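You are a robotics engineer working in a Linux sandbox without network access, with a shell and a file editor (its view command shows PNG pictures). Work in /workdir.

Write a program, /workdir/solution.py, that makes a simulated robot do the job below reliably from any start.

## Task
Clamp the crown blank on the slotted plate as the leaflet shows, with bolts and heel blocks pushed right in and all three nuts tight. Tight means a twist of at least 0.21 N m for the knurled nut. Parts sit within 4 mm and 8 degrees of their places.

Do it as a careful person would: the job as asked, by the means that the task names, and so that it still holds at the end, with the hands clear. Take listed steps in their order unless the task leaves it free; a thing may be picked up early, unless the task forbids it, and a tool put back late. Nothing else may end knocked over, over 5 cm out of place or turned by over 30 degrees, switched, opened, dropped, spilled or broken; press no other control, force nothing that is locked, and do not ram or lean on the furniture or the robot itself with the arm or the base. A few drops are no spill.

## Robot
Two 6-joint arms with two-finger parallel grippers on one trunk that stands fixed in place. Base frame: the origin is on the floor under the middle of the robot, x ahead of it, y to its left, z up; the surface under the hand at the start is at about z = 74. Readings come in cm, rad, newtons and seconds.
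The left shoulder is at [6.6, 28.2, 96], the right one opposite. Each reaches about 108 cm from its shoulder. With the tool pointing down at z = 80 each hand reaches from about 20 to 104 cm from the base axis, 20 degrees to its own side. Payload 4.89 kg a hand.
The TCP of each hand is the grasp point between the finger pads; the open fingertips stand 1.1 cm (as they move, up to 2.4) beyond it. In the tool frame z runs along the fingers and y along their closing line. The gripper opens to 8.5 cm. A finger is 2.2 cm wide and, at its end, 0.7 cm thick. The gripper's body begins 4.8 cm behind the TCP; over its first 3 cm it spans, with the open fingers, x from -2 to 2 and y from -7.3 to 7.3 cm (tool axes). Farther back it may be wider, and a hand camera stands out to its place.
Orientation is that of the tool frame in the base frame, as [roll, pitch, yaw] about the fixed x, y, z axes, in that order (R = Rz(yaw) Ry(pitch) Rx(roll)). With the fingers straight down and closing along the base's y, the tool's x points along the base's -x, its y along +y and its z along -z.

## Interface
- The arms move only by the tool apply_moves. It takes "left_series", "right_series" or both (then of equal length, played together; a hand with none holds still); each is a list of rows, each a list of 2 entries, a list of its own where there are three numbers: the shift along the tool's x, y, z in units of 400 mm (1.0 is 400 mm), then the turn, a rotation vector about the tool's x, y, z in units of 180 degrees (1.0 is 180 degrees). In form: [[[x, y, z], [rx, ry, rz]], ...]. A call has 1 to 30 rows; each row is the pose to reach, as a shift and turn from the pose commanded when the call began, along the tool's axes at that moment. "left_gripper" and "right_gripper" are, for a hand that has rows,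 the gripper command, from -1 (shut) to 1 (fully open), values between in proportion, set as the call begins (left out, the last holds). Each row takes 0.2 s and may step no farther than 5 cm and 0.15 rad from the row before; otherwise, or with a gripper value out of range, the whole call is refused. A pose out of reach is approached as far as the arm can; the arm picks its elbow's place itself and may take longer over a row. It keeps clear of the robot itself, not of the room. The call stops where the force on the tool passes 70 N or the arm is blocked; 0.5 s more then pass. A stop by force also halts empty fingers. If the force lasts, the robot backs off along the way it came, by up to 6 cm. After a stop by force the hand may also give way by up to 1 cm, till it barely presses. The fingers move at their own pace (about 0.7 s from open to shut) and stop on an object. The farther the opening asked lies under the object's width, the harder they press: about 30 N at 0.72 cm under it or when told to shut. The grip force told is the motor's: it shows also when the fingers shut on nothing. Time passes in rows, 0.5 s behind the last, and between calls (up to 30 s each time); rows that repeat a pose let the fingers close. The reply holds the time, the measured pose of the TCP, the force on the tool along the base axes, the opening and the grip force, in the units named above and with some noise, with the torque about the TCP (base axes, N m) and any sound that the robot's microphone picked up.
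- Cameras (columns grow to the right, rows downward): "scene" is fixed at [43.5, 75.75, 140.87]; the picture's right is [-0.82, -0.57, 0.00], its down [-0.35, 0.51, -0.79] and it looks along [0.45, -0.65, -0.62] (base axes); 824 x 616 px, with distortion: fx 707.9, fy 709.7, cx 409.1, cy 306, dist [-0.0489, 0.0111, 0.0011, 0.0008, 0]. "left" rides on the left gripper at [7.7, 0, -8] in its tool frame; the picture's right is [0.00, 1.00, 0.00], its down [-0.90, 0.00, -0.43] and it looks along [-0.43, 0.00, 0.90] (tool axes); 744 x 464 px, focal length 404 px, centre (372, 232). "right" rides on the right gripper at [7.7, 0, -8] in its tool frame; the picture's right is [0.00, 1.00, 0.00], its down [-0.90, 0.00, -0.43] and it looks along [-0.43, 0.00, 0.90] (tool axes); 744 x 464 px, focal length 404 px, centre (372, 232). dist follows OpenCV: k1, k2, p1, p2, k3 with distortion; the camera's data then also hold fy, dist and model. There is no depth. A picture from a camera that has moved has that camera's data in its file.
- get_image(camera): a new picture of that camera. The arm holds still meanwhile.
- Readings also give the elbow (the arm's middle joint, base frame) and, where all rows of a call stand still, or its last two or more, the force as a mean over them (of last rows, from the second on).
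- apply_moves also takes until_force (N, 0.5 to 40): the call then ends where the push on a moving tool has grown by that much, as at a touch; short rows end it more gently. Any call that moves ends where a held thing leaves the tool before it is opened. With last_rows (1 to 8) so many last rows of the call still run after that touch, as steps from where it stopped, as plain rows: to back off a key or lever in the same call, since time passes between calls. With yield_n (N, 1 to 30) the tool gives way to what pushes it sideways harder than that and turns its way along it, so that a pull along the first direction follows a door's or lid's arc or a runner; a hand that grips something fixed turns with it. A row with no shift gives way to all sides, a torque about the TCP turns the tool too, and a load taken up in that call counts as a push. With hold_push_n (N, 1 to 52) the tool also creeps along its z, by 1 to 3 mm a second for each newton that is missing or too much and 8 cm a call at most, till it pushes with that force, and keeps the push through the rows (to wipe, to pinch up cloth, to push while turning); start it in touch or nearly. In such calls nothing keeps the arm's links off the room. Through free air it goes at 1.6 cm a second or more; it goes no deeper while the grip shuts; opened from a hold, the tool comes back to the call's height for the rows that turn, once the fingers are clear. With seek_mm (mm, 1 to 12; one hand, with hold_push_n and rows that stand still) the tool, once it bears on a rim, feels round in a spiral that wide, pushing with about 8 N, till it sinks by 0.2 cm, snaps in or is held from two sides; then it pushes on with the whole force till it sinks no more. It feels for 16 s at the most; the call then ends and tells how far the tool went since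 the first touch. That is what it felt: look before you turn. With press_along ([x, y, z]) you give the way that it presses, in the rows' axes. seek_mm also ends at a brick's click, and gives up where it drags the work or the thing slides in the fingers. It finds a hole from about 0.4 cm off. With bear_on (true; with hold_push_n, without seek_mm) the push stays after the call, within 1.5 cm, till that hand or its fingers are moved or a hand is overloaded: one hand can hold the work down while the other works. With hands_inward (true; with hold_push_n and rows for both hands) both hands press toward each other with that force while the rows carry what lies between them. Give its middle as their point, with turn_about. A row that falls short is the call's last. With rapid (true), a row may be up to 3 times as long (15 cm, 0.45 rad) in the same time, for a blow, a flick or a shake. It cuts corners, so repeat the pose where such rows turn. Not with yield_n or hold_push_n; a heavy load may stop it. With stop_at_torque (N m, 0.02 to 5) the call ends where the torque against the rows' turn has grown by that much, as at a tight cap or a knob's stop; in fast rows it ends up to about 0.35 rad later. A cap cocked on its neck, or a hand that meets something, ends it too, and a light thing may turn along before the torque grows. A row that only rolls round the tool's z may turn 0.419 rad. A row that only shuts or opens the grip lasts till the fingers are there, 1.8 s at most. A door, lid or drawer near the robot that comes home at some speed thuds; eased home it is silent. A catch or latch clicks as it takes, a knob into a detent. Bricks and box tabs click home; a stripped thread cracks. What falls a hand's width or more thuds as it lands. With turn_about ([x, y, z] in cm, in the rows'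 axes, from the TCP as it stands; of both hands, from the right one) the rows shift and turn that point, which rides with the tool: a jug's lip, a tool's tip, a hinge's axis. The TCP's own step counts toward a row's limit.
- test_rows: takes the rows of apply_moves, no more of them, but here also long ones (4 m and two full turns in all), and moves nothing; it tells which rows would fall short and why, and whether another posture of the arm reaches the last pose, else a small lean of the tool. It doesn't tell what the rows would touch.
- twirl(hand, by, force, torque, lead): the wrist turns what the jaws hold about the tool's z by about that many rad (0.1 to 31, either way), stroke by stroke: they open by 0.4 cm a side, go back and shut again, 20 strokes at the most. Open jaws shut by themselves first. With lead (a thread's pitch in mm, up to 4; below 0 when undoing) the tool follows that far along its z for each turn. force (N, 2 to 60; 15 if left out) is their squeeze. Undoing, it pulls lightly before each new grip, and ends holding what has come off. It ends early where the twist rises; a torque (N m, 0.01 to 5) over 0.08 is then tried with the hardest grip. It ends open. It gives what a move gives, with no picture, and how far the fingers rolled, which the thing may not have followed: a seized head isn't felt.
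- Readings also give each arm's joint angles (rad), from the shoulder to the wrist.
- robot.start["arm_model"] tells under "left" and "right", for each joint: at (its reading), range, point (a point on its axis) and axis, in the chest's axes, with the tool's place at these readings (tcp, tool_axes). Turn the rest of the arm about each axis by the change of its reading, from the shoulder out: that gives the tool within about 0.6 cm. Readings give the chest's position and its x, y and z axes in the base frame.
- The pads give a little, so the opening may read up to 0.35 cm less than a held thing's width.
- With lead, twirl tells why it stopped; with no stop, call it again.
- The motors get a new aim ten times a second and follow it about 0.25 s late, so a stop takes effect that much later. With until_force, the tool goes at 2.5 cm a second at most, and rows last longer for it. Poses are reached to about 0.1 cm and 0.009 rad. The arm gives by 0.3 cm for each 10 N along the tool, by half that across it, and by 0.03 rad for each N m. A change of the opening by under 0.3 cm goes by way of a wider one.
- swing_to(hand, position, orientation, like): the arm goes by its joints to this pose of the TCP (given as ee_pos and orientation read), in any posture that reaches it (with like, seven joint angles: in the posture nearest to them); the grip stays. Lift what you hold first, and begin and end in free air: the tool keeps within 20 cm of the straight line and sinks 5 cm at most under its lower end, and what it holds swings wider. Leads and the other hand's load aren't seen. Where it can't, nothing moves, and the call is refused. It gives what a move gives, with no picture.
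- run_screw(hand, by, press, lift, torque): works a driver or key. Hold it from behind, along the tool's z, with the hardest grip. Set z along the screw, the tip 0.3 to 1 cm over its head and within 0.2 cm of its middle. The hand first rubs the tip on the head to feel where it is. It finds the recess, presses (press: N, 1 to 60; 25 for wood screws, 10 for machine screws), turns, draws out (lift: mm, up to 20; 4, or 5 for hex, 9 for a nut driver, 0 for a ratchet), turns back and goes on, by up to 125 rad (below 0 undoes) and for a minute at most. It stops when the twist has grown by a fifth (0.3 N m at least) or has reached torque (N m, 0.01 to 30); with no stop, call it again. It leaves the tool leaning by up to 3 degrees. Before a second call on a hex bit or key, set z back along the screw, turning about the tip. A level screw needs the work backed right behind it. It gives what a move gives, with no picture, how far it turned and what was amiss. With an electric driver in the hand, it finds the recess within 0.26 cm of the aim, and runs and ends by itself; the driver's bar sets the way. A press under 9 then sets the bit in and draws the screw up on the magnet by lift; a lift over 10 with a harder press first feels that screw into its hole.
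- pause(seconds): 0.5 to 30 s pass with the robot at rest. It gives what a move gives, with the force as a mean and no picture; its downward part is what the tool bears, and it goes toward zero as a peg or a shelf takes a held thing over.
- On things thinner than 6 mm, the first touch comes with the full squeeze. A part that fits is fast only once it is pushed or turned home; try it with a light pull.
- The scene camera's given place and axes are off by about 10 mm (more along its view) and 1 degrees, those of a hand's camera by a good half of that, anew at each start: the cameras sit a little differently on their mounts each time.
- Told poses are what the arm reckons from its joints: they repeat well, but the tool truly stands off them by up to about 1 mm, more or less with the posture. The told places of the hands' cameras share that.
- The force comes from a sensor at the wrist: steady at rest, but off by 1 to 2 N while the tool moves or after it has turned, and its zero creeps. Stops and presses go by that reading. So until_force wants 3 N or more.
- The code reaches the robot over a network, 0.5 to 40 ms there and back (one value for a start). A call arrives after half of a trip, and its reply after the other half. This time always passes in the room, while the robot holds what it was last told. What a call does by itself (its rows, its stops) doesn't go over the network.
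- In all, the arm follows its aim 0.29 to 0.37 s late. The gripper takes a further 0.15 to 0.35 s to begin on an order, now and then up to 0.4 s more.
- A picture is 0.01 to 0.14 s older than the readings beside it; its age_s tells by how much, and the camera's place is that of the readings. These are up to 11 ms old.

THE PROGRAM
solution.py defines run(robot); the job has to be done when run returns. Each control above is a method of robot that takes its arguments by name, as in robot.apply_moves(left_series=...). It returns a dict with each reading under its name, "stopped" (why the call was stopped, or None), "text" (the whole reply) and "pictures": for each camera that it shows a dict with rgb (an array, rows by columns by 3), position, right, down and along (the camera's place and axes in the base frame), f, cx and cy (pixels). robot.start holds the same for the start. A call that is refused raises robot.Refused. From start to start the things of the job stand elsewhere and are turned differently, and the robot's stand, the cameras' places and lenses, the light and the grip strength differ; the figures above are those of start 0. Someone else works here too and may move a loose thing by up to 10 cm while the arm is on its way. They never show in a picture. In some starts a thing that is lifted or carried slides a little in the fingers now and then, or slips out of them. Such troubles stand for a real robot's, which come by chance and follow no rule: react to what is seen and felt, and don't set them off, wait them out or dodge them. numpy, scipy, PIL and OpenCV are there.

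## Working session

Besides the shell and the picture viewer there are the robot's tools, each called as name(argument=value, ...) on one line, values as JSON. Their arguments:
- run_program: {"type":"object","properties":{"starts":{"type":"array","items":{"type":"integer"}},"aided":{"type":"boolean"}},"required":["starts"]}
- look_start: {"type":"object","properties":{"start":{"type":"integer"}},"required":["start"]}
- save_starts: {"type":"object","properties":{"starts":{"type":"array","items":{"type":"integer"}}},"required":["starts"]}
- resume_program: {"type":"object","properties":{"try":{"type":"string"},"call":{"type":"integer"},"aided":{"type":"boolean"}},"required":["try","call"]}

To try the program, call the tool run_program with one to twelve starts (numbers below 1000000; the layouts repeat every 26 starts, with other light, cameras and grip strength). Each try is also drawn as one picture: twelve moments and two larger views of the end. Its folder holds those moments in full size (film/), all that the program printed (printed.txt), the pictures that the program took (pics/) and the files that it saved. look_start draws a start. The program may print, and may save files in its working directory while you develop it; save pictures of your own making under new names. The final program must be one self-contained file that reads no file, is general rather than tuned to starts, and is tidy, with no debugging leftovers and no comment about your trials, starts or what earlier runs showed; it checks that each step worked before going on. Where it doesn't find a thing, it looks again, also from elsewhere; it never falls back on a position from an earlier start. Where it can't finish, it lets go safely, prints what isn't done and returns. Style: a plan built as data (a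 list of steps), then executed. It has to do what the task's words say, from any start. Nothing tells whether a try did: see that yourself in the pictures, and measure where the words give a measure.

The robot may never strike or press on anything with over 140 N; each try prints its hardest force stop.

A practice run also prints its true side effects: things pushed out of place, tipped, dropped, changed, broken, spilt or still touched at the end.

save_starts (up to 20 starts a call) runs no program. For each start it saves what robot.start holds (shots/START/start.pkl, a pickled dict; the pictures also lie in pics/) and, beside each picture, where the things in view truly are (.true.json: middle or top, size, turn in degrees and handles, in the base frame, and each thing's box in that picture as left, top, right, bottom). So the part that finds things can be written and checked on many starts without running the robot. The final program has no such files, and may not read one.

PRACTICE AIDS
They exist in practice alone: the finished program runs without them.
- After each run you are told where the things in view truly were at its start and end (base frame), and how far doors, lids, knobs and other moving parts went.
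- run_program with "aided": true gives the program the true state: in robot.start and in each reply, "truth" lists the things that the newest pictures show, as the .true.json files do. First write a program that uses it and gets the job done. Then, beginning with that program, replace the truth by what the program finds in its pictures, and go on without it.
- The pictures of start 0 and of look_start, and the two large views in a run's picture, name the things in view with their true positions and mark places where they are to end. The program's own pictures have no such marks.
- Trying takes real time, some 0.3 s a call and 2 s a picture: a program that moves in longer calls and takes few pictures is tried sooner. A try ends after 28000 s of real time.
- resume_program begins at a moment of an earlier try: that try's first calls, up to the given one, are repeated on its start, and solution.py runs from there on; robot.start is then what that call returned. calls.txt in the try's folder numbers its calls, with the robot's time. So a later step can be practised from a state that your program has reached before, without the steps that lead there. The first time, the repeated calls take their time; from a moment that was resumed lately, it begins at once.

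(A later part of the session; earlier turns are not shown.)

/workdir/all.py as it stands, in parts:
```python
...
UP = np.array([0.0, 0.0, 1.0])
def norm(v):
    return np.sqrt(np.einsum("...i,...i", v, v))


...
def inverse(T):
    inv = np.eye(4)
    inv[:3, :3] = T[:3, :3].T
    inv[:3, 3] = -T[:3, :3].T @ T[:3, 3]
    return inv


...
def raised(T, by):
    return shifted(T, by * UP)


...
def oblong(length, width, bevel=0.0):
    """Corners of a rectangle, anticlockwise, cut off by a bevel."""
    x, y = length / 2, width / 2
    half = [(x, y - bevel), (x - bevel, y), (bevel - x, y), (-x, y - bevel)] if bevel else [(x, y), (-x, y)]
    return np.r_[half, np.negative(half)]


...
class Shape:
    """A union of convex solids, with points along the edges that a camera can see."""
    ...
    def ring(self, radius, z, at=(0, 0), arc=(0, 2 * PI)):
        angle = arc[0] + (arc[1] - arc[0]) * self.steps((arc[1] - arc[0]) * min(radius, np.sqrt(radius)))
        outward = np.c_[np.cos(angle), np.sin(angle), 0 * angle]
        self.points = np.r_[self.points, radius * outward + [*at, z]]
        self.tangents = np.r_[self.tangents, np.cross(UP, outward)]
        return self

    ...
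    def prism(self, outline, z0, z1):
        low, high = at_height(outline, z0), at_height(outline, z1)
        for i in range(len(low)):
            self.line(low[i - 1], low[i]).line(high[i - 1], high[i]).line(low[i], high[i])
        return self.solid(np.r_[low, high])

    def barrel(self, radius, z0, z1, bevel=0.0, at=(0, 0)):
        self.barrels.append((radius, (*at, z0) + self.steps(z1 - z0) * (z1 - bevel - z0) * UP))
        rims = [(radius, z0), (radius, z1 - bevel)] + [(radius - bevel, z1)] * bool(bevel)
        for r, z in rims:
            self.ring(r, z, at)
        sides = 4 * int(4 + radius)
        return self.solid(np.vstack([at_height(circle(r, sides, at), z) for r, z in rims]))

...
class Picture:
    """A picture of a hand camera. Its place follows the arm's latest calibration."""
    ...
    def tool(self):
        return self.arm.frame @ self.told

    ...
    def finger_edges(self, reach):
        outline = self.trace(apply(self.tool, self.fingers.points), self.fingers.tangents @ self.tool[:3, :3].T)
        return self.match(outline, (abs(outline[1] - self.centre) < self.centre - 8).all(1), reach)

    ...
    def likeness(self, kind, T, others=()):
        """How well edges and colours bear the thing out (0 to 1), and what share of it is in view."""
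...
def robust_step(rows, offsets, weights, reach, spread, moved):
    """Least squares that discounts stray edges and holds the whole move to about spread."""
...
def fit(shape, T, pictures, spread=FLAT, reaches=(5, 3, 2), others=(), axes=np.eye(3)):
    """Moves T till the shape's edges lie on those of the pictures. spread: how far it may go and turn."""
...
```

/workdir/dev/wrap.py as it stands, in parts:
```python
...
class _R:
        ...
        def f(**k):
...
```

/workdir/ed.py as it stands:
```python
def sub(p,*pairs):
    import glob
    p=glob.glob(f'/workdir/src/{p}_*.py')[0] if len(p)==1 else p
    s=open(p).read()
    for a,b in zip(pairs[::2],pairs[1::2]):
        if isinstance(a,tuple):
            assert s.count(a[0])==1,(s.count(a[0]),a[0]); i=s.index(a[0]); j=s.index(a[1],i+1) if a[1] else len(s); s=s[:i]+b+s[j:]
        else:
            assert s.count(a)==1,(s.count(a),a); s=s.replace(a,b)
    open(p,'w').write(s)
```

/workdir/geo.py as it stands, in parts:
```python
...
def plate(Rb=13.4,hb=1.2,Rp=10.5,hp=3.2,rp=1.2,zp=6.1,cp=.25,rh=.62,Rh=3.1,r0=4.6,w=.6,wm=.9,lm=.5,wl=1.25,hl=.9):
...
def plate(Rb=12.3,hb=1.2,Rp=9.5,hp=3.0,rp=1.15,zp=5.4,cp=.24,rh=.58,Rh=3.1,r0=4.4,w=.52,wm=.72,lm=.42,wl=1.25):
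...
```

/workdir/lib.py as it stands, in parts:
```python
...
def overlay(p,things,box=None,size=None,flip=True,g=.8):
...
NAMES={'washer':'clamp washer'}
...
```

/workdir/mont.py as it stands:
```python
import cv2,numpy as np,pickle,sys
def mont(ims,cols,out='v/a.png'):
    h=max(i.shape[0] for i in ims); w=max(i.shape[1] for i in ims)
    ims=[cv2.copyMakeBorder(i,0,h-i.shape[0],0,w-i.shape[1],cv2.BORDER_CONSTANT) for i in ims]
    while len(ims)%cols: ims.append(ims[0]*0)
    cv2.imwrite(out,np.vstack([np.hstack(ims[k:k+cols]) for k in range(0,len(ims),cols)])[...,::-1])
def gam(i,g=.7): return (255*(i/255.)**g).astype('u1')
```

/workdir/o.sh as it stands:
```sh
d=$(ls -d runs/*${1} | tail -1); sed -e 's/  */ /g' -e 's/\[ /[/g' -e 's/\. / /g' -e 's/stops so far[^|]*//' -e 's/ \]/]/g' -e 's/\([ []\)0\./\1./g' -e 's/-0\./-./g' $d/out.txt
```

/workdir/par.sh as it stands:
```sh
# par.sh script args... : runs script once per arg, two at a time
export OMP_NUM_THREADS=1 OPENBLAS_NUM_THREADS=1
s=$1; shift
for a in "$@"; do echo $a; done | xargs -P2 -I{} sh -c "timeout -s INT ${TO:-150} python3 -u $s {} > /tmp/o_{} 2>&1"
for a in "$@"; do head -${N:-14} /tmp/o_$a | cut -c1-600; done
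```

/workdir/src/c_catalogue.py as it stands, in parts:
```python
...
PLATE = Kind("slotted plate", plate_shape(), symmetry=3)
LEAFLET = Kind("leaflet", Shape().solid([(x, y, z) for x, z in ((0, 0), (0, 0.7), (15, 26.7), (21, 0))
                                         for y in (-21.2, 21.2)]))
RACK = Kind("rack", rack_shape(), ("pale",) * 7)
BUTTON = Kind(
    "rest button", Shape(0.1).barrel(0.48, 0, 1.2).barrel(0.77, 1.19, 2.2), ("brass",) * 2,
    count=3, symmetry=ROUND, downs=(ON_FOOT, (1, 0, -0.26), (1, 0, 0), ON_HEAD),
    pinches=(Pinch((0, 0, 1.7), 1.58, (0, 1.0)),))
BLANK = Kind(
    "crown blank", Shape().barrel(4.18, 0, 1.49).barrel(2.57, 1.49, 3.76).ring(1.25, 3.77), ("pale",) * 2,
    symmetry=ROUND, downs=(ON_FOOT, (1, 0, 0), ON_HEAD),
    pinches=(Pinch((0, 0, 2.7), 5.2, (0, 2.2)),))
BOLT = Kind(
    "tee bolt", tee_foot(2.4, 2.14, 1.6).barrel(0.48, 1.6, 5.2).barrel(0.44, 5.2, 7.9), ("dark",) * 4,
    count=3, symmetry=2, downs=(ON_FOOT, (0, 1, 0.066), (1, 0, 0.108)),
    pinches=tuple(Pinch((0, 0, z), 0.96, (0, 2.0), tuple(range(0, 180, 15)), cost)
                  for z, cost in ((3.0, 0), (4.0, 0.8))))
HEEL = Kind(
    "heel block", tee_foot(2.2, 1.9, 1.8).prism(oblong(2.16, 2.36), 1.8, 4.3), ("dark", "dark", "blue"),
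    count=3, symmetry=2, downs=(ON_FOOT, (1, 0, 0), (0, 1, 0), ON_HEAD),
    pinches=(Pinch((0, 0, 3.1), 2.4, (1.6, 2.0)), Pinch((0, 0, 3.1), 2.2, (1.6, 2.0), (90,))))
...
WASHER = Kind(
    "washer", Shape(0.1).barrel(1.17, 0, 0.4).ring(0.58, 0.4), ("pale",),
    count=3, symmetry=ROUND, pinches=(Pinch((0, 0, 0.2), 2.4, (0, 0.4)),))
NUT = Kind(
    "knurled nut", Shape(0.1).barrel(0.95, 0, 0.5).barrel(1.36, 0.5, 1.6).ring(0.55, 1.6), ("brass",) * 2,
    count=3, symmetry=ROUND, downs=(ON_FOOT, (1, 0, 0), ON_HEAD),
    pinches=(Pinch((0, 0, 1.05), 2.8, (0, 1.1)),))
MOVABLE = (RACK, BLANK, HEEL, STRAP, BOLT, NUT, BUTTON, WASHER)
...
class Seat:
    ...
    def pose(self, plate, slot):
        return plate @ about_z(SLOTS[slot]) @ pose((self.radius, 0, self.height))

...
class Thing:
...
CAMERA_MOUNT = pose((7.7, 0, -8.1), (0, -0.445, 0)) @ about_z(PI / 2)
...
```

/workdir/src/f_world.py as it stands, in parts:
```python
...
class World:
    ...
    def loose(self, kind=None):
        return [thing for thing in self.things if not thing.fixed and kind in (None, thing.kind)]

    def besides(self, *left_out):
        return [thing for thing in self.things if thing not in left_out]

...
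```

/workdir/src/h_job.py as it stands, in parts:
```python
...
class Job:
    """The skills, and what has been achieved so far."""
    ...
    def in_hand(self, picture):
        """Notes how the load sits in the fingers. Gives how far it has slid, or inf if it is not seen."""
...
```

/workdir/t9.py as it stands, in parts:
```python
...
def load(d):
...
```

```bash
cd /workdir; bash o.sh '014*' | grep '!' | head -1; bash o.sh '014*' | grep -v "! \['stop_at_torque'\].*measured one$" | sed 's/stroke //' | cut -c1-200
```

```text
[440 800] ! ['stop_at_torque'] left joints allow a turn about the tool's z of: [4.538, -1.396]|stopped in row 8 (left hand): the torque grew by the amount asked; the commanded pose is now the measured one
[292 0] == take the hands clear
[293 519] nut 1 right 4.80 .00
[298 527] thr None sq 12.90 g 2.75 turned 4.80 t0 -.01 twist .02 F [.3 .3 -.1] bias -.34 
[303 539] thr None sq 11.60 g 2.75 turned 4.81 t0 .00 twist .00 F [-.3 0 -.4] bias -.32 
[308 549] thr None sq 10.70 g 2.73 turned 4.80 t0 .00 twist .01 F [.3 -.1 .3] bias -.33 
[313 559] thr None sq 12.00 g 2.75 turned 4.81 t0 .00 twist .02 F [-.7 .6 .1] bias -.33 
[318 571] thr None sq 11.40 g 2.75 turned 4.80 t0 -.01 twist .00 F [-.4 1.2 -.7] bias -.33 
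[322 577] nut 0 right 4.80 .00
[327 587] thr None sq 10.80 g 2.75 turned 4.79 t0 .00 twist .00 F [-.4 .2 .1] bias -.32 
[332 597] thr None sq 11.70 g 2.75 turned 4.80 t0 -.01 twist .02 F [-1 .3 -.1] bias -.33 
[337 608] thr None sq 12.40 g 2.75 turned 4.80 t0 -.01 twist .03 F [-1.3 1.5 -.2] bias -.32 
[342 619] thr None sq 12.00 g 2.75 turned 4.79 t0 -.02 twist .00 F [-.8 -.3 -2.1] bias -.33 
[347 629] thr None sq 11.10 g 2.75 turned 4.80 t0 -.01 twist .00 F [-1.6 .1 .5] bias -.33 
[352 645] nut 2 left 4.80 .00
[357 653] thr None sq 11.70 g 2.75 turned 4.80 t0 -.01 twist .02 F [-.2 -.2 .1] bias .10 
[362 665] thr None sq 11.30 g 2.80 turned 4.80 t0 .00 twist -.01 F [-.2 -.5 -.1] bias .12 
[367 675] thr None sq 11.30 g 2.75 turned 4.80 t0 .00 twist .02 F [-1.1 1.2 .2] bias .12 
[372 685] thr None sq 12.10 g 2.75 turned 4.80 t0 .01 twist .03 F [-.8 -.4 .1] bias .11 
[377 696] thr None sq 12.30 g 2.75 turned 4.80 t0 .01 twist .02 F [-1.6 .5 .6] bias .12 
[380 700] snug
[381 701] nut 2 left 4.80 .00
[386 710] thr .08 sq 38.90 g 2.75 turned 1.00 t0 .00 twist .01 F [-.7 -.7 -.2] bias .08 
[391 718] thr .08 sq 38.70 g 2.75 turned 1.01 t0 .02 twist .02 F [-3.7 .8 1] bias .05 
[396 727] thr .08 sq 38.70 g 2.75 turned 1.00 t0 .01 twist .01 F [-2.9 2 .5] bias .02 
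[401 736] thr .08 sq 39.00 g 2.75 turned 1.00 t0 -.02 twist .03 F [-2.8 .2 .3] bias .03 
[406 743] thr .08 sq 38.40 g 2.80 turned 1.01 t0 .01 twist .04 F [-3.9 1.4 .9] bias .01 
[411 752] thr .08 sq 39.20 g 2.73 turned 1.00 t0 -.01 twist .02 F [-3.6 .9 .8] bias .01 
[416 760] thr .08 sq 39.00 g 2.80 turned 1.00 t0 .00 twist .06 F [-4.4 1.6 .6] bias .02 
[421 768] thr .08 sq 38.40 g 2.73 turned 1.00 t0 .02 twist .03 F [-3.1 .3 .4] bias .02 
[426 778] thr .08 sq 39.00 g 2.80 turned 1.00 t0 .01 twist .05 F [-3.9 1.9 .7] bias .03 
[431 785] thr .08 sq 38.60 g 2.75 turned 1.00 t0 -.01 twist .05 F [-3.4 .7 .5] bias -.02 
[436 794] thr .08 sq 39.10 g 2.80 turned 1.00 t0 .00 twist .05 F [-3.3 1.6 .7] bias .03 
[441 802] thr .08 sq 39.00 g 2.75 turned .72 t0 -.01 twist -.05 F [-1.8 -.5 .6] bias .03 8 (l
[444 805] nut 0 left 4.80 .00
[449 813] thr .08 sq 38.40 g 2.75 turned 1.00 t0 .00 twist .02 F [-.6 -.9 .8] bias .00 
[454 822] thr .08 sq 39.40 g 2.75 turned 1.00 t0 .00 twist .03 F [-1.9 .7 .7] bias .05 
[459 829] thr .08 sq 39.30 g 2.80 turned 1.00 t0 .01 twist .03 F [-.4 -.2 0] bias .02 
[464 838] thr .08 sq 38.60 g 2.75 turned 1.00 t0 .01 twist .03 F [-.8 .5 -.2] bias .02 
[469 846] thr .08 sq 38.60 g 2.80 turned 1.00 t0 -.01 twist .03 F [-.1 -.5 .3] bias .03 
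[474 858] thr .08 sq 38.90 g 2.73 turned 1.00 t0 -.01 twist .02 F [.3 -.3 -2.5] bias .01 
[479 866] thr .08 sq 39.20 g 2.80 turned 1.00 t0 .00 twist .02 F [-.6 .3 0] bias .01 
[484 874] thr .08 sq 38.20 g 2.75 turned 1.00 t0 .01 twist .04 F [-2.4 -1.3 -.2] bias .02 
[489 883] thr .08 sq 39.10 g 2.80 turned 1.00 t0 .01 twist .01 F [-.2 .6 .7] bias .05 
[494 892] thr .08 sq 38.60 g 2.75 turned .99 t0 .00 twist .04 F [1.2 -1.3 -.3] bias .02 
[499 900] thr .08 sq 38.90 g 2.80 turned 1.00 t0 .00 twist .03 F [-3.1 -.3 .2] bias -.01 
[504 910] thr .08 sq 39.20 g 2.75 turned .79 t0 .00 twist -.06 F [-2.5 -.4 -.3] bias .03 9 (l
[508 923] nut 1 right 4.80 .00
[513 930] thr .08 sq 38.80 g 2.80 turned 1.00 t0 .01 twist .03 F [-.7 0 .3] bias -.12 
[518 937] thr .08 sq 39.00 g 2.75 turned 1.00 t0 .01 twist .03 F [-1.9 -1 .2] bias -.02 
[523 945] thr .08 sq 38.10 g 2.80 turned 1.00 t0 .01 twist .03 F [-.5 -.4 0] bias -.03 
[528 952] thr .08 sq 38.70 g 2.75 turned 1.00 t0 -.02 twist .01 F [-1.9 -1.2 -.2] bias -.03 
[533 959] thr .08 sq 38.80 g 2.80 turned .99 t0 -.01 twist .02 F [-.1 .3 .3] bias -.03 
[538 966] thr .08 sq 39.20 g 2.75 turned 1.00 t0 .00 twist .03 F [-1.2 -.9 .2] bias -.05 
[543 974] thr .08 sq 38.70 g 2.80 turned 1.00 t0 .00 twist .04 F [-2.6 -2.4 3.1] bias -.04 
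[548 981] thr .08 sq 39.00 g 2.75 turned .99 t0 -.01 twist .04 F [-2.2 -1.9 1.4] bias -.04 
[553 988] thr .08 sq 39.30 g 2.80 turned 1.00 t0 .00 twist .03 F [-2.8 -2.3 .5] bias -.02 
[558 995] thr .08 sq 39.20 g 2.73 turned 1.00 t0 -.01 twist .04 F [-2.5 -.8 0] bias -.04 
[563 1002] thr .08 sq 38.60 g 2.80 turned .99 t0 .00 twist .00 F [-2.5 -2 -.2] bias -.03 
[568 1009] thr .08 sq 38.70 g 2.75 turned 1.00 t0 .01 twist .06 F [-2.3 -2.6 .5] bias -.04 
[573 1016] thr .08 sq 39.30 g 2.80 turned .22 t0 .00 twist -.04 F [-1.3 .3 .7] bias -.01 3 (r
[576 1017] [('cr', 0, [77.9, 81.7]), ('st', 0, [79.5, 80.9]), ('st', 0, [79.5, 80.9]), ('st', 0, [79.5, 80.9])]
[577 1019] nut 1 right 4.80 .00
[582 1029] thr .15 sq 38.80 g 2.75 turned .76 t0 .00 twist -.08 F [-1.3 -.8 .1] bias -.04 16 (
[585 1033] nut 0 right 4.80 .00
[590 1045] thr .15 sq 38.90 g 2.80 turned 1.00 t0 -.01 twist .12 F [.2 .3 .1] bias -.02 
[595 1050] thr .15 sq 39.10 g 2.75 turned .04 t0 .00 twist -.11 F [-.8 .9 -.2] bias .01 3 (r
[599 1063] nut 2 left 4.80 .00
[604 1073] thr .15 sq 38.80 g 2.75 turned .60 t0 -.01 twist -.04 F [-1.9 .6 .4] bias -.02 13 (
[607 1074] [('cr', 0, [77.9, 81.7]), ('st', 0, [79.5, 80.9]), ('st', 0, [79.5, 80.9]), ('st', 0, [79.5, 80.9])]
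[608 1076] nut 2 left 4.80 .00
[613 1087] thr .22 sq 38.90 g 2.80 turned .61 t0 .00 twist -.16 F [1.7 0 .8] bias .01 14 (
[616 1091] nut 0 left 4.80 .00
[621 1099] thr .22 sq 39.00 g 2.80 turned .30 t0 .00 twist -.14 F [.2 .3 .5] bias .02 8 (l
[625 1112] nut 1 right 4.80 .00
[630 1119] thr .22 sq 38.60 g 2.75 turned .19 t0 -.02 twist -.13 F [.3 .9 .3] bias -.03 5 (r
[633 1120] [('cr', 0, [77.9, 81.7]), ('st', 1, [79.5, 80.9]), ('st', 0, [79.5, 80.9]), ('st', 0, [79.5, 80.9])]
[634 1122] nut 1 right 4.80 .00
[639 1131] thr .30 sq 39.00 g 2.80 turned .61 t0 -.01 twist -.16 F [-.9 0 0] bias -.02 13 (
[642 1135] nut 0 right 4.80 .00
[647 1144] thr .30 sq 39.10 g 2.75 turned .52 t0 .00 twist -.08 F [-.2 .4 .1] bias -.01 12 (
[651 1158] nut 2 left 4.80 .00
[656 1167] thr .30 sq 39.00 g 2.75 turned .48 t0 -.01 twist -.09 F [.4 .3 0] bias -.01 11 (
[659 1168] [('cr', 0, [77.9, 81.7]), ('st', 1, [79.5, 80.9]), ('st', 1, [79.5, 80.9]), ('st', 1, [79.5, 80.9])]
[660 1170] nut 2 left 4.80 .00
[665 1176] thr .30 sq 38.70 g 2.75 turned .12 t0 .01 twist -.07 F [-.2 0 0] bias .00 3 (l
[668 1180] nut 0 left 4.80 .00
[673 1186] thr .30 sq 38.30 g 2.80 turned .16 t0 -.01 twist -.13 F [-1 -.5 .2] bias .01 4 (l
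[677 1199] nut 1 right 4.80 .00
[682 1206] thr .30 sq 38.80 g 2.80 turned .16 t0 -.01 twist -.14 F [.1 .4 .5] bias -.01 4 (r
[685 1208] [('cr', 0, [77.9, 81.7]), ('st', 1, [79.5, 80.9]), ('st', 1, [79.5, 80.9]), ('st', 1, [79.5, 80.9])]
[686 1210] nut 1 right 4.80 .00
[691 1216] thr .30 sq 38.80 g 2.80 turned .19 t0 .03 twist -.04 F [.3 .1 .2] bias -.01 5 (r
[694 1220] nut 0 right 4.80 .00
[699 1226] thr .30 sq 38.20 g 2.75 turned .12 t0 -.02 twist -.16 F [.3 1.3 .1] bias -.02 3 (r
[703 1239] nut 2 left 4.80 .00
[708 1246] thr .30 sq 39.10 g 2.75 turned .17 t0 .02 twist -.12 F [-1.2 -.7 1] bias -.03 4 (l
[711 1248] [('cr', 0, [77.9, 81.7]), ('st', 1, [79.5, 80.9]), ('st', 1, [79.5, 80.9]), ('st', 1, [79.5, 80.9])]
[712 1250] nut 0 left 4.80 .00
[713 1251] tight
[717 1256] thr .30 sq 38.70 g 2.80 turned .18 t0 -.01 twist -.21 F [.6 .2 .4] bias .03 5 (l
[722 1264] thr .40 sq 38.70 g 2.80 turned .45 t0 -.01 twist -.18 F [-.7 .7 .7] bias .02 11 (
[727 1273] thr .40 sq 38.80 g 2.75 turned .55 t0 .01 twist -.10 F [.5 .3 -.1] bias .02 12 (
[732 1284] thr .50 sq 38.50 g 2.75 turned 1.00 t0 .01 twist .21 F [.5 1.1 -.1] bias .05 
[737 1294] thr .60 sq 39.50 g 2.80 turned .99 t0 .04 twist .16 F [-.4 .7 -.8] bias .04 
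[742 1304] thr .80 sq 38.80 g 2.80 turned 1.00 t0 .03 twist .16 F [1.3 .6 .1] bias .00 
[747 1316] thr 1.00 sq 38.60 g 2.80 turned 1.00 t0 .04 twist .08 F [-.6 0 -3] bias .02 
[752 1325] thr 1.30 sq 38.80 g 2.80 turned 1.00 t0 .02 twist .10 F [.3 -.1 .1] bias .02 
[753 1326] end
```

```bash
cd /workdir
ls runs/012_start0/pics | head -20 | tr '\n' ' '; cat > rl.py <<'E'
from lib import *
KK={k.name:k for k in MOVABLE+(LEAFLET,PLATE)}
def restore(j,s):
    w=j.world; A={a.side:a for a in j.arms}
    for side,*v in s['arms']: a=A[side]; a.frame,a.mount,a.lag,a.table_tint=v
    w.things=[Thing(KK[n],*v) for n,*v in s['things']]; w.table=s['table']; w.spots=s['spots']; w.plate=next((t for t in w.things if t.kind is PLATE),None)
    j.seated={(KK[n],k):w.things[i] for (n,k),i in s['seated'].items()}; j.planner.active=A.get(s['active']); j.load=s['load'] and Thing(KK[s['load'][0]],s['load'][1]); j.last_seen=s['last']; j.twists=s['twists']
class Run:
    def __init__(s,d):
        s.d=glob.glob('runs/'+d)[0]; L=pickle.load(open(s.d+'/log.pkl','rb')); s.start=L['start']; s.log={e['n']:e for e in L['log']}; s.states=L['states']; s.job=Job(s); s.arms={a.side:a for a in s.job.arms}
    def pic(s,n,state=True):
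        e=s.log[n]; a=s.arms[e['side']]
        if state: restore(s.job,e['state'])
        a.gap=e['gap']; return Picture(a,dict(e['shot'],rgb=cv2.imread(f"{s.d}/pics/{n:03d}_{e['side']}.png")[...,::-1]))
    def by(s,*names): return [n for n,e in s.log.items() if e['by'] in names]
    def held(s): return [n for n,e in s.log.items() if e['state']['load']]
    def true(s,n,t):
        c=[u for u in s.log[n]['truth'] or [] if u['name']==NAMES.get(t.kind.name,t.kind.name)]
        return min(c,key=lambda u:norm(u['centre']-t.middle)) if c else None
def runs(p): return [Run(d[5:]) for d in sorted(glob.glob('runs/'+p))]
E
cat > t13.py <<'E'
from rl import *
ims=[]
for r in runs('012*'):
    o=[]
    for n in r.held():
        p=r.pic(n); j=r.job; k=j.load.kind; s=j.in_hand(p); t=Thing(k,p.tool@j.load.pose); sc,sh=p.likeness(k,t.pose); o.append('%s%d:%.2f/%.1f'%(k.name.split()[-1][:2],n,sc,sh))
        if sc<.5 or (r.d[-2:]=='13' and n in(67,37)): ims.append(overlay(p,[t],t,240))
    print(r.d,' '.join(o))
mont(ims,5)
E
python3 t13.py
```

```text
000_left.json 000_left.png 000_right.json 000_right.png 000_scene.json 000_scene.png 003_left.json 003_left.png 006_left.json 006_left.png 008_left.json 008_left.png 010_left.json 010_left.png 013_left.json 013_left.png 015_left.json 015_left.png 018_left.json 018_left.png [ WARN:0@0.287] global loadsave.cpp:275 findDecoder imread_('runs/012_start0/pics/038_left.png'): can't open/read file: check file path/integrity
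Traceback (most recent call last):
  File "/workdir/t13.py", line 6, in <module>
    p=r.pic(n); j=r.job; k=j.load.kind; s=j.in_hand(p); t=Thing(k,p.tool@j.load.pose); sc,sh=p.likeness(k,t.pose); o.append('%s%d:%.2f/%.1f'%(k.name.split()[-1][:2],n,sc,sh))
  File "/workdir/rl.py", line 14, in pic
    a.gap=e['gap']; return Picture(a,dict(e['shot'],rgb=cv2.imread(f"{s.d}/pics/{n:03d}_{e['side']}.png")[...,::-1]))
                                                        ~~~~~~~~~~~~~~~~~~~~~~~~~~~~~~~~~~~~~~~~~~~~~~~~~^^^^^^^^^^
TypeError: 'NoneType' object is not subscriptable
```

View /workdir/v/a.png

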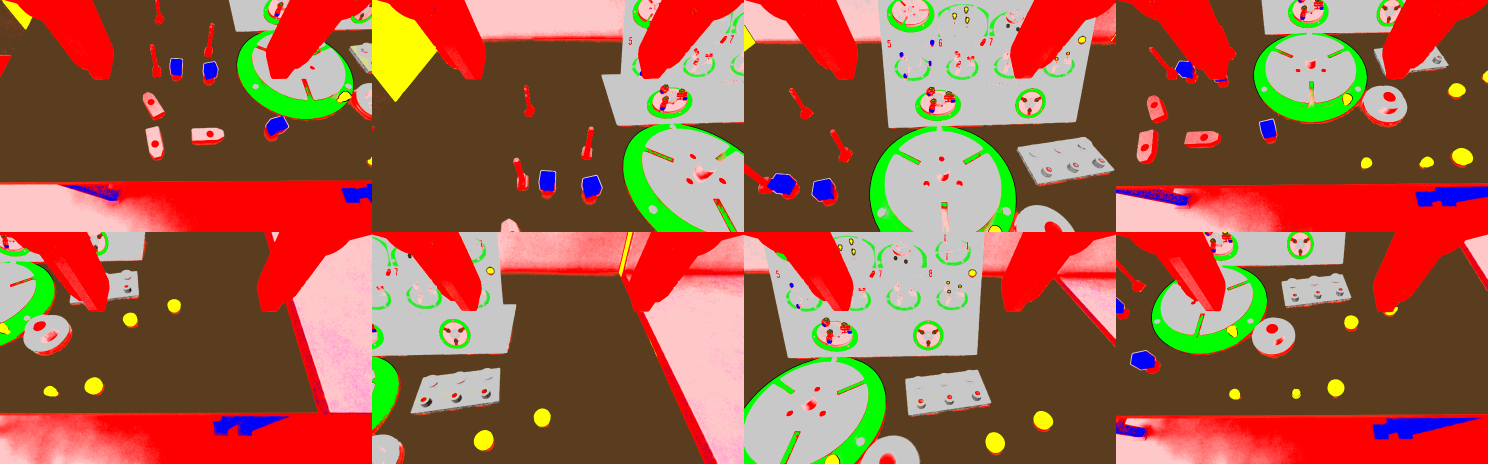

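```bash
cd /workdir && ls runs/012_start0/pics | grep png | tr '\n' ' '; du -sh runs/012_start0; df -h . | tail -1; cat runs/014_start5/printed.txt | head; tail -5 runs/014_start5/calls.txt
```

```text
000_left.png 000_right.png 000_scene.png 003_left.png 006_left.png 008_left.png 010_left.png 013_left.png 015_left.png 018_left.png 022_right.png 024_right.png 026_right.png 029_right.png 031_right.png 034_right.png 036_right.png 040_left.png 047_left.png 054_left.png 057_left.png 059_left.png 062_left.png 068_left.png 075_left.png 077_left.png 083_left.png 090_left.png 093_left.png 099_left.png 108_left.png 110_left.png 116_left.png 123_left.png 125_left.png 131_left.png 139_left.png 141_left.png 150_left.png 153_left.png 155_left.png 157_left.png 163_left.png 171_left.png 173_left.png 179_left.png 187_left.png 189_left.png 194_left.png 202_left.png 204_left.png 210_left.png 217_left.png 220_left.png 228_left.png 230_left.png 233_left.png 235_left.png 240_left.png 248_left.png 250_left.png 255_left.png 262_left.png 264_left.png 269_left.png 276_left.png 278_left.png 283_left.png 290_left.png 293_right.png 298_right.png 305_right.png 307_right.png 312_right.png 318_right.png 321_right.png 326_right.png 332_right.png 335_left.png 341_left.png 348_left.png 350_left.png 355_left.png 363_left.png 366_right.png 371_right.png 379_right.png 43M	runs/012_start0
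/dev/vda        252G  2.3G   79G   3% /
749 1317.7 s apply_moves
750 1318.9 s apply_moves
751 1323.5 s apply_moves
752 1324.7 s apply_moves
753 1325.9 s apply_moves
```

```bash
cd /workdir && python3 - <<'E'
from ed import sub
sub('rl.py','''s.job=Job(s);''','''s.job=Job(s); s.files=dict(zip(s.log,sorted((f for f in glob.glob(s.d+'/pics/*.png') if '/000_' not in f),key=lambda f:int(f.split('/')[-1].split('_')[0]))));''','''f"{s.d}/pics/{n:03d}_{e['side']}.png"''','s.files[n]')
E
python3 t13.py
```

```text
runs/012_start0 bu38:0.07/0.6 bu55:0.62/0.6 bu68:0.54/0.6 bu81:0.66/0.6 bl96:0.61/0.8 bo109:0.64/0.6 bo137:0.64/0.4 bo151:0.65/0.6 bl165:0.48/0.7 bl179:0.56/0.7 bl207:0.70/0.6 cl221:0.77/0.7 cl234:0.78/0.7 cl247:0.77/0.7 wa261:0.76/0.7 wa274:0.60/0.7 wa287:0.67/0.7 nu301:0.76/0.7 nu315:0.79/0.7 nu330:0.89/0.7
runs/012_start13 bu37:0.86/0.6 bu52:0.60/0.6 bu67:0.98/0.5 bu84:0.82/0.6 bl99:0.73/0.8 bo112:0.66/0.6 bo127:0.49/0.3 bo141:0.58/0.3 bl156:0.67/0.7 bl171:0.57/0.6 bl185:0.58/0.6 cl200:0.72/0.7 cl214:0.73/0.6 cl227:0.70/0.6 wa241:0.84/0.7 wa254:0.77/0.7 wa267:0.85/0.7 nu280:0.89/0.6 nu294:0.80/0.7 nu308:0.82/0.7
runs/012_start22 bu37:0.48/0.6 bu50:0.54/0.6 bu63:0.76/0.6 bl78:0.74/0.8 bo91:0.46/0.5 bo106:0.62/0.8 bo123:0.57/0.4 bo137:0.50/0.3 bo210:0.06/0.9 bo212:0.01/0.9 bo214:0.04/0.9 bo216:0.14/0.9
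runs/012_start5 bu37:0.49/0.6 bu50:0.53/0.6 bu63:0.48/0.6 bl76:0.60/0.8 bo90:0.69/0.6 bo104:0.72/0.4 bo118:0.67/0.3 bl133:0.58/0.7 bl148:0.66/0.7 bl162:0.72/0.7 cl177:0.65/0.7 cl191:0.76/0.7 cl204:0.78/0.7 wa218:0.74/0.7 wa231:0.38/0.7 wa244:0.76/0.7 nu257:0.89/0.6 nu271:0.88/0.7 nu285:0.91/0.7
```

View /workdir/v/a.png

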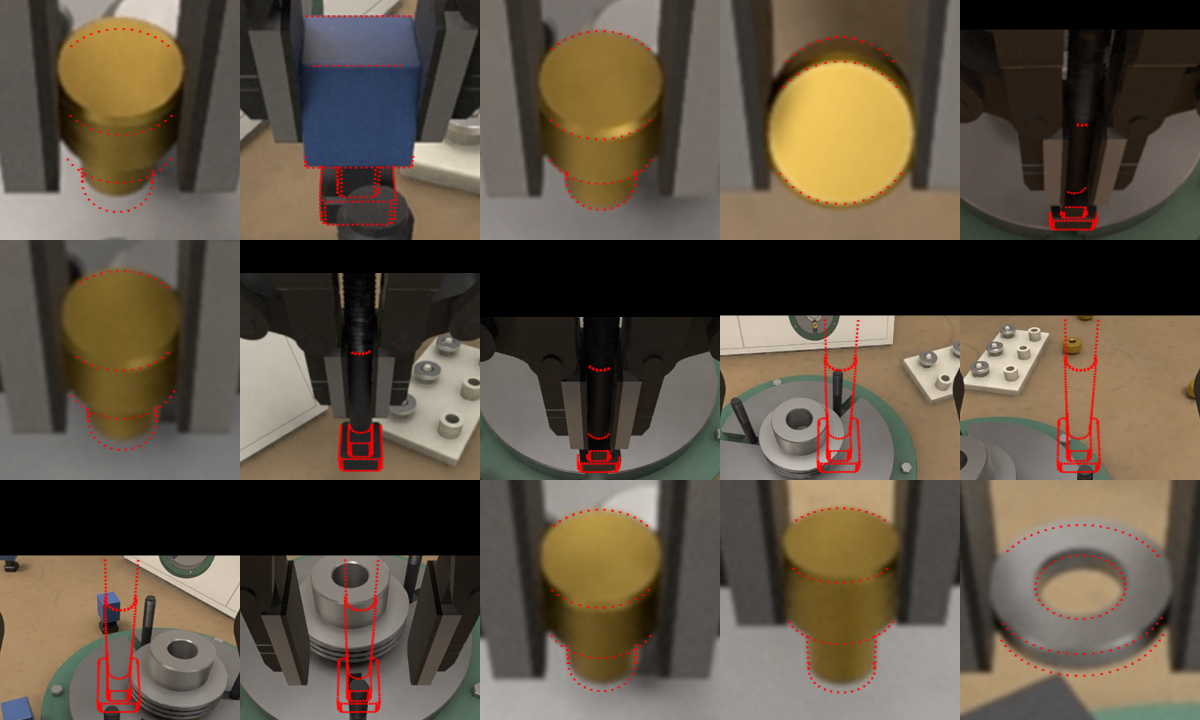

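```bash
cd /workdir && cat > t14.py <<'E'
from rl import *
for r in runs(sys.argv[1]):
    res={}
    for n,e in r.log.items():
        if not e['state']['things']: continue
        p=r.pic(n); j=r.job; w=j.world; d=res.setdefault(e['side'],dict(f=[],p=[],h=[]))
        P,S,o,W=p.finger_edges(3); R=p.tool[:3,:3]
        d['f'].append(robust_step(S@R,o,W,2,np.array([1,1,1e-4]),np.zeros(3))[:2])
        others=w.besides(w.plate)
        if j.load:
            k=j.load.kind; T=p.tool@j.load.pose; T2=fit(k.shape,T,[p],(.3,.3,0,0,0,0),(8,5,3,2)); others.append(Thing(k,T2))
            if p.likeness(k,T2)[0]>.5: d['h'].append(((T2-T)[:3,3]@R)[:2])
        if norm((p.tool[:3,3]-w.plate.middle))<20:
            T=fit(PLATE.shape,w.plate.pose,[p],(.3,.3,.3,0,0,.002),(6,4,3,2),others); d['p'].append((T-w.plate.pose)[:3,3]@R)
    print(r.d,w.plate.pose[:3,3])
    for s,d in res.items():
        M=inverse(CAMERA_MOUNT)@r.arms[s].mount
        print(' ',s,M[:3,3],r.arms[s].frame[2,3].round(2),*[f'{k} {np.median(v,0)}+-{np.std(v,0)}' for k,v in d.items() if v])
E
python3 t14.py '012*'
```

```text
runs/012_start0 [87.93  9.07 74.01]
  left [0.28 0.32 0.51] 0.0 f [-0.01 -0.  ]+-[0.08 0.01] p [-0.01 -0.01 -0.03]+-[0.04 0.04 0.05] h [-0.05 -0.  ]+-[0.1  0.01]
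  right [-0.12  0.23  0.16] -0.06 f [-0.02  0.  ]+-[0.1  0.01] p [ 0.02  0.   -0.02]+-[0.04 0.09 0.1 ] h [-0.13 -0.01]+-[0.1  0.03]
runs/012_start13 [82.93 -0.91 73.95]
  right [-0.04 -0.06 -0.74] -0.05 f [-0.01 -0.  ]+-[0.11 0.  ] p [ 0.01 -0.01 -0.05]+-[0.04 0.03 0.05] h [-0.03 -0.  ]+-[0.04 0.01]
  left [ 0.94  0.54 -0.55] 0.0 f [-0.02 -0.  ]+-[0.04 0.01] p [ 0.03  0.01 -0.08]+-[0.05 0.03 0.03] h [-0.02 -0.  ]+-[0.03 0.01]
runs/012_start22 [83.01 -0.96 74.01]
  right [-0.23 -0.22 -0.98] 0.06 f [ 0. -0.]+-[0.02 0.02] p [ 0.05 -0.03 -0.02]+-[0.07 0.03 0.05] h [-0.08 -0.02]+-[0.08 0.02]
  left [0.23 0.37 1.34] 0.0 f [0. 0.]+-[0.02 0.01] p [ 0.03  0.03 -0.03]+-[0.04 0.03 0.05] h [-0.   -0.03]+-[0.01 0.03]
runs/012_start5 [83.15 -1.02 73.93]
  right [-0.12 -0.38 -0.4 ] -0.05 f [-0.01 -0.  ]+-[0.09 0.02] p [-0.01  0.   -0.03]+-[0.04 0.04 0.04] h [-0.01 -0.  ]+-[0.07 0.01]
  left [ 0.28 -0.05  0.04] 0.0 f [-0.02 -0.  ]+-[0.06 0.01] p [-0.01  0.01 -0.09]+-[0.03 0.03 0.05] h [-0.02  0.01]+-[0.04 0.01]
```

```bash
cd /workdir && bash o.sh 012_start13 | sed -n '4,42p' | grep -v == | cut -c1-160; bash o.sh 012_start0 | sed -n '/^\[116/,/^\[137/p;/^\[186/,/^\[207/p' | cut -c1-140 | grep -v '=='
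```

```text
[30 42] plan rest button R cost .2 tilt(0,0) from [67.5 -18.6 75] to [81.4 1.8 76.1] 1s
[32 75] confirm True .69 d [-.02 -.01 -0] err[-.08 .06 -.05]
[34 79] feel -.07 e [.07 .09 -.07] F [.5 0 -.3] 
[37 85] in_hand .05 .86 d [-.04 -0 .03] ry -.06 err[-.08 .02 -.1]
[39 88] feel .46 e [.06 -.06 .46] F [-.3 -1.1 .7] hit
[40 106] ! ['hold_push_n', 'seek_mm'] right joints allow a turn about the tool's z of: [1.745, -4.189]|the right tool went since the first touch: [-.16, .03, .0
[41 107] feel -.09 e [0 0 -.09] F [4.3 2.3 5.6] 
[45 112] confirm True .87 d [-.1 .06 0] err[-.12 .13 .05]
[45 112] plan rest button R cost 3.0 tilt(28,28) from [98.6 1.5 75] to [81.4 -3.6 76.1] 0s
[47 116] confirm True .74 d [-.02 -.03 0] err[-.1 .06 -.05]
[49 121] feel .07 e [.05 -.02 .07] F [.6 0 -.7] 
[52 125] in_hand .04 .60 d [-.03 0 -.01] ry .00 err[-.07 .08 0] tilt1
[54 129] feel .01 e [.02 .06 .01] F [-.2 .4 .1] 
[58 133] confirm True .79 d [-.01 -.07 -0] err[-.13 .03 .05]
[58 133] plan rest button* R cost 6.7 tilt(26,-49) from [83.7 -35.9 74.7] to [68 -13.5 73.9] 0s
[61 143] confirm True .71 d [-.19 .01 0] err[-.23 .09 -.01] tilt75
[63 147] feel .05 e [-0 -.03 .05] F [.4 -.5 -.2] 
[67 157] in_hand .35 .98 d [-.27 -0 .21] ry -.08 err[-.13 .02 -.5] tilt1
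seat the rest button of the near slot: the rest button has slid in the fingers
[69 161] feel .27 e [.09 -.01 .27] F [-.2 -.3 1.2] hit
[77 174] stock 1s {} []
[77 174] plan rest button R cost .4 tilt(7,7) from [68.2 -13.5 75] to [86 -.9 76.1] 0s
[79 178] confirm True .68 d [0 -.01 -0] err[-.03 .1 -.05]
[81 182] feel -.02 e [-.05 .01 -.02] F [.2 -1.1 .5] 
[84 186] in_hand .07 .82 d [-.06 -0 .02] ry -.05 err[-.01 .16 -.03]
[86 190] feel .44 e [.1 .02 .44] F [3.1 1.1 -.6] hit
[87 208] ! ['hold_push_n', 'seek_mm'] right joints allow a turn about the tool's z of: [2.967, -2.967]|the right tool went since the first touch: [-.02, .04, -.
[88 209] feel -.21 e [0 0 -.21] F [.4 -6 3.9] 
[92 213] confirm True .85 d [-.13 -.01 -0] err[-.21 .08 .05]
[92 213] plan crown blank R cost .2 tilt(0,0) from [78.1 -17.6 75.8] to [82.9 -.9 77.9] 0s
[94 216] confirm True .74 d [-.07 -.03 0] err[-.07 .11 -.07]
[96 221] feel -.02 e [.03 .02 -.02] F [.1 .2 .5] 
[99 225] in_hand .02 .73 d [.01 0 -.01] ry -.00 err[-.09 .1 -.02]
[101 230] feel .22 e [.07 .01 .22] F [-.4 .2 -2] hit
[116 224] confirm True .64 d [.02 -.11 0] err[-.03 0 .06]/4
[116 224] plan tee bolt L cost 1.0 tilt(7,7) from [93.5 27.6 78] to [90.7 13.9 75.2] 0s
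[118 226] confirm True .75 d [-.01 .07 0] err[-.09 .17 .06]/-0
[120 232] feel .03 e [-.03 -0 .03] F [.2 .3 -.3] 
[122 236] ! [] left joints allow a turn about the tool's z of: [2.967, -2.967]|stopped in row 8 (left hand): the held thing left the tool; t
seat the tee bolt of the far left slot: stopped in row 8 (left hand): the held thing left the tool; the commanded pose is now the measured o
[130 247] stock 0s {} []
[130 247] plan tee bolt L cost 1.0 tilt(7,7) from [93.4 27.6 78] to [90.7 13.9 75.2] 0s
[132 251] confirm True .72 d [-.02 .01 -0] err[-.12 .09 .06]/-1
[134 257] feel -.03 e [-.03 .02 -.03] F [.2 .2 0] 
[137 263] in_hand .01 .64 d [-.01 -0 -0] ry -.00 err[-.08 .05 .05]/-1
[186 354] confirm True .83 d [-0 .04 0] err[-.02 .08 -.04]/0
[186 354] plan heel block L cost .3 tilt(0,0) from [72.7 16.9 76.2] to [80 9.1 75.2] 0s
[188 357] confirm True .71 d [.06 .03 -0] err[-.04 .01 -.04]/0
[190 362] feel .02 e [-.01 .03 .02] F [.4 -.2 -.1] 
[192 365] ! [] left joints allow a turn about the tool's z of: [3.316, -2.793]|stopped in row 7 (left hand): the held thing left the tool; t
seat the heel block of the near slot: stopped in row 7 (left hand): the held thing left the tool; the commanded pose is now the measured one
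[200 376] stock 1s {} []
[200 376] plan heel block L cost .3 tilt(0,0) from [72.8 17 76.2] to [80 9.1 75.2] 0s
[202 379] confirm True .69 d [-.03 -.1 -0] err[-.05 .03 -.04]/0
[204 384] feel -.04 e [-.01 .03 -.04] F [.6 0 .2] 
[207 387] in_hand .03 .70 d [.03 0 .01] ry -.00 err[-.07 .02 .05]/-0 tilt1
```

```bash
cd /workdir && cat > t15.py <<'E'
from rl import *
ims=[]
for d,ns in (('012_start13',(37,45,61,241,249,280,99)),('012_start5',(37,63,218,257,90,133,177)),('012_start22',(106,))):
    r=Run(d)
    for n in ns:
        n=min(r.log,key=lambda m:abs(m-n)); p=r.pic(n); j=r.job
        t=Thing(j.load.kind,p.tool@j.load.pose) if j.load else Thing(BUTTON,pose(j.last_seen-UP) if n!=61 else pose((83.7,-35.9,73.7)))
        if t.kind is BOLT: t=Thing(BUTTON,raised(t.pose,-4.35*(n==106)))
        ims.append(overlay(p,[],t,290,g=.7))
mont(ims,5)
E
python3 t15.py
```

```text
(no output)
```

View /workdir/v/a.png

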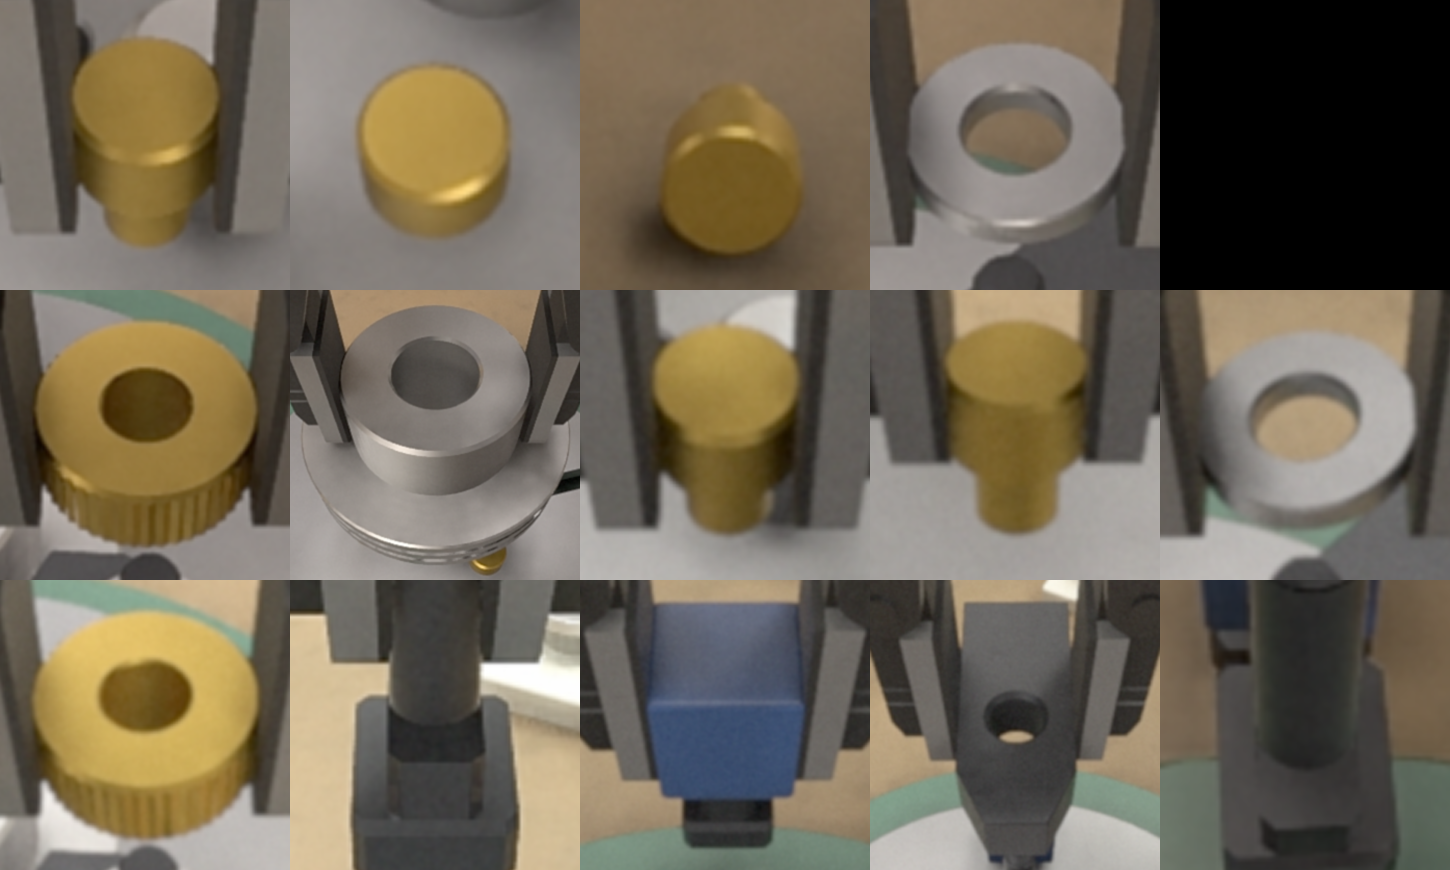

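```bash
cd /workdir && cat > t16.py <<'E'
from rl import *
import copy
M={
'button':(BUTTON,lambda rs,z0,zh,rh,zt,b:Shape(0.1).barrel(rs,z0,zh+.01).barrel(rh,zh,zt,b),[.48,.1,1.2,.78,2.2,.08]),
'washer':(WASHER,lambda r,z0,z1,h:Shape(0.1).barrel(r,z0,z1).ring(h,z1),[1.17,0,.4,.58]),
'nut':(NUT,lambda r,z0,z1,h:Shape(0.1).barrel(.95,0,z0).barrel(r,z0,z1).ring(h,z1),[1.36,.5,1.6,.55]),
'blank':(BLANK,lambda r,z0,z1,h,z2,b:Shape().barrel(r,z0,z1).barrel(h,z1,z2).ring(b,z2+.01),[4.18,0,1.49,2.57,3.76,1.25]),
'bolt':(BOLT,lambda l,w,b,z,nl,nw,nb,z2:Shape().prism(oblong(l,w,b),0,z).prism(oblong(nl,nw,nb),z,z2).barrel(.48,z2,5.2).barrel(.44,5.2,7.9),[2.4,1.8,.12,.78,2.14,.97,.1,1.6]),
'heel':(HEEL,lambda l,w,z,bl,bw,z2,z3:Shape().prism(oblong(l,w,.12),0,z).prism(oblong(1.9,.97,.1),z,z2).prism(oblong(bl,bw),z2,z3),[2.2,1.8,.78,2.16,2.36,1.8,4.3]),
}
data={}
for r in runs('012*'):
    for n,e in r.log.items():
        if e['by'] not in('take','put'): continue
        if e['by']=='put' and not e['state']['load']:
            m=min(k for k in r.states if k>=n); restore(r.job,r.states[m][1]); p=r.pic(n,False)
        else: p=r.pic(n)
        j=r.job
        t=Thing(j.load.kind,p.tool@j.load.pose) if j.load else j.world.things[-1] if e['by']=='put' else min((t for t in j.world.loose() if t.kind is not RACK),key=lambda t:norm((t.middle-p.tool[:3,3]-1.7*p.tool[:3,2])[:2]))
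        if t.kind in [M[a][0] for a in sys.argv[1].split(',')]:
            o=j.world.besides(t); T=fit(t.kind.shape,t.pose,[p],(.3,.3,.05,0,0,.1),(8,5,3,2),o)
            if p.likeness(t.kind,T,o)[0]>.4: data.setdefault(t.kind,[]).append((p,t.pose,T,o))
for a in sys.argv[1].split(','):
    k,f,x=M[a]; x=np.array(x,float); D=data[k]
    def sc(sh):
        kk=copy.copy(k); kk.shape=sh
        return np.array([p.likeness(kk,fit(sh,raised(T,T0[2,3]-T[2,3]),[p],(.3,.3,.02,0,0,.1),(3,2),o),o)[0] for p,T0,T,o in D])
    old=sc(k.shape); best=sc(f(*x)).mean()
    for st in (.05,.025,.012):
        for i in range(len(x)):
            for sg in (1,-1):
                while True:
                    y=x.copy(); y[i]+=sg*st; s=sc(f(*y)).mean()
                    if s>best+.001: best,x=s,y
                    else: break
    print(a,len(D),old.mean().round(3),old.min().round(2),'->',round(best,3),sc(f(*x)).min().round(2),x.round(3).tolist())
E
TO=550 bash par.sh t16.py button,washer,heel nut,blank,bolt
```

```text
button 40 0.711 0.49 -> 0.83 0.73 [0.504, 0.1, 1.175, 0.805, 2.175, 0.08]
washer 27 0.825 0.7 -> 0.838 0.68 [1.182, -0.025, 0.4, 0.593]
heel 28 0.732 0.57 -> 0.753 0.59 [2.225, 1.8, 0.68, 2.135, 2.372, 1.775, 4.3]
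nut 27 0.826 0.77 -> 0.854 0.79 [1.335, 0.499, 1.625, 0.55]
blank 11 0.725 0.59 -> 0.79 0.69 [4.18, 0.012, 1.54, 2.595, 3.71, 1.2]
bolt 43 0.652 0.49 -> 0.681 0.5 [2.4, 1.825, 0.17, 0.73, 2.09, 1.02, 0.138, 1.6]
```

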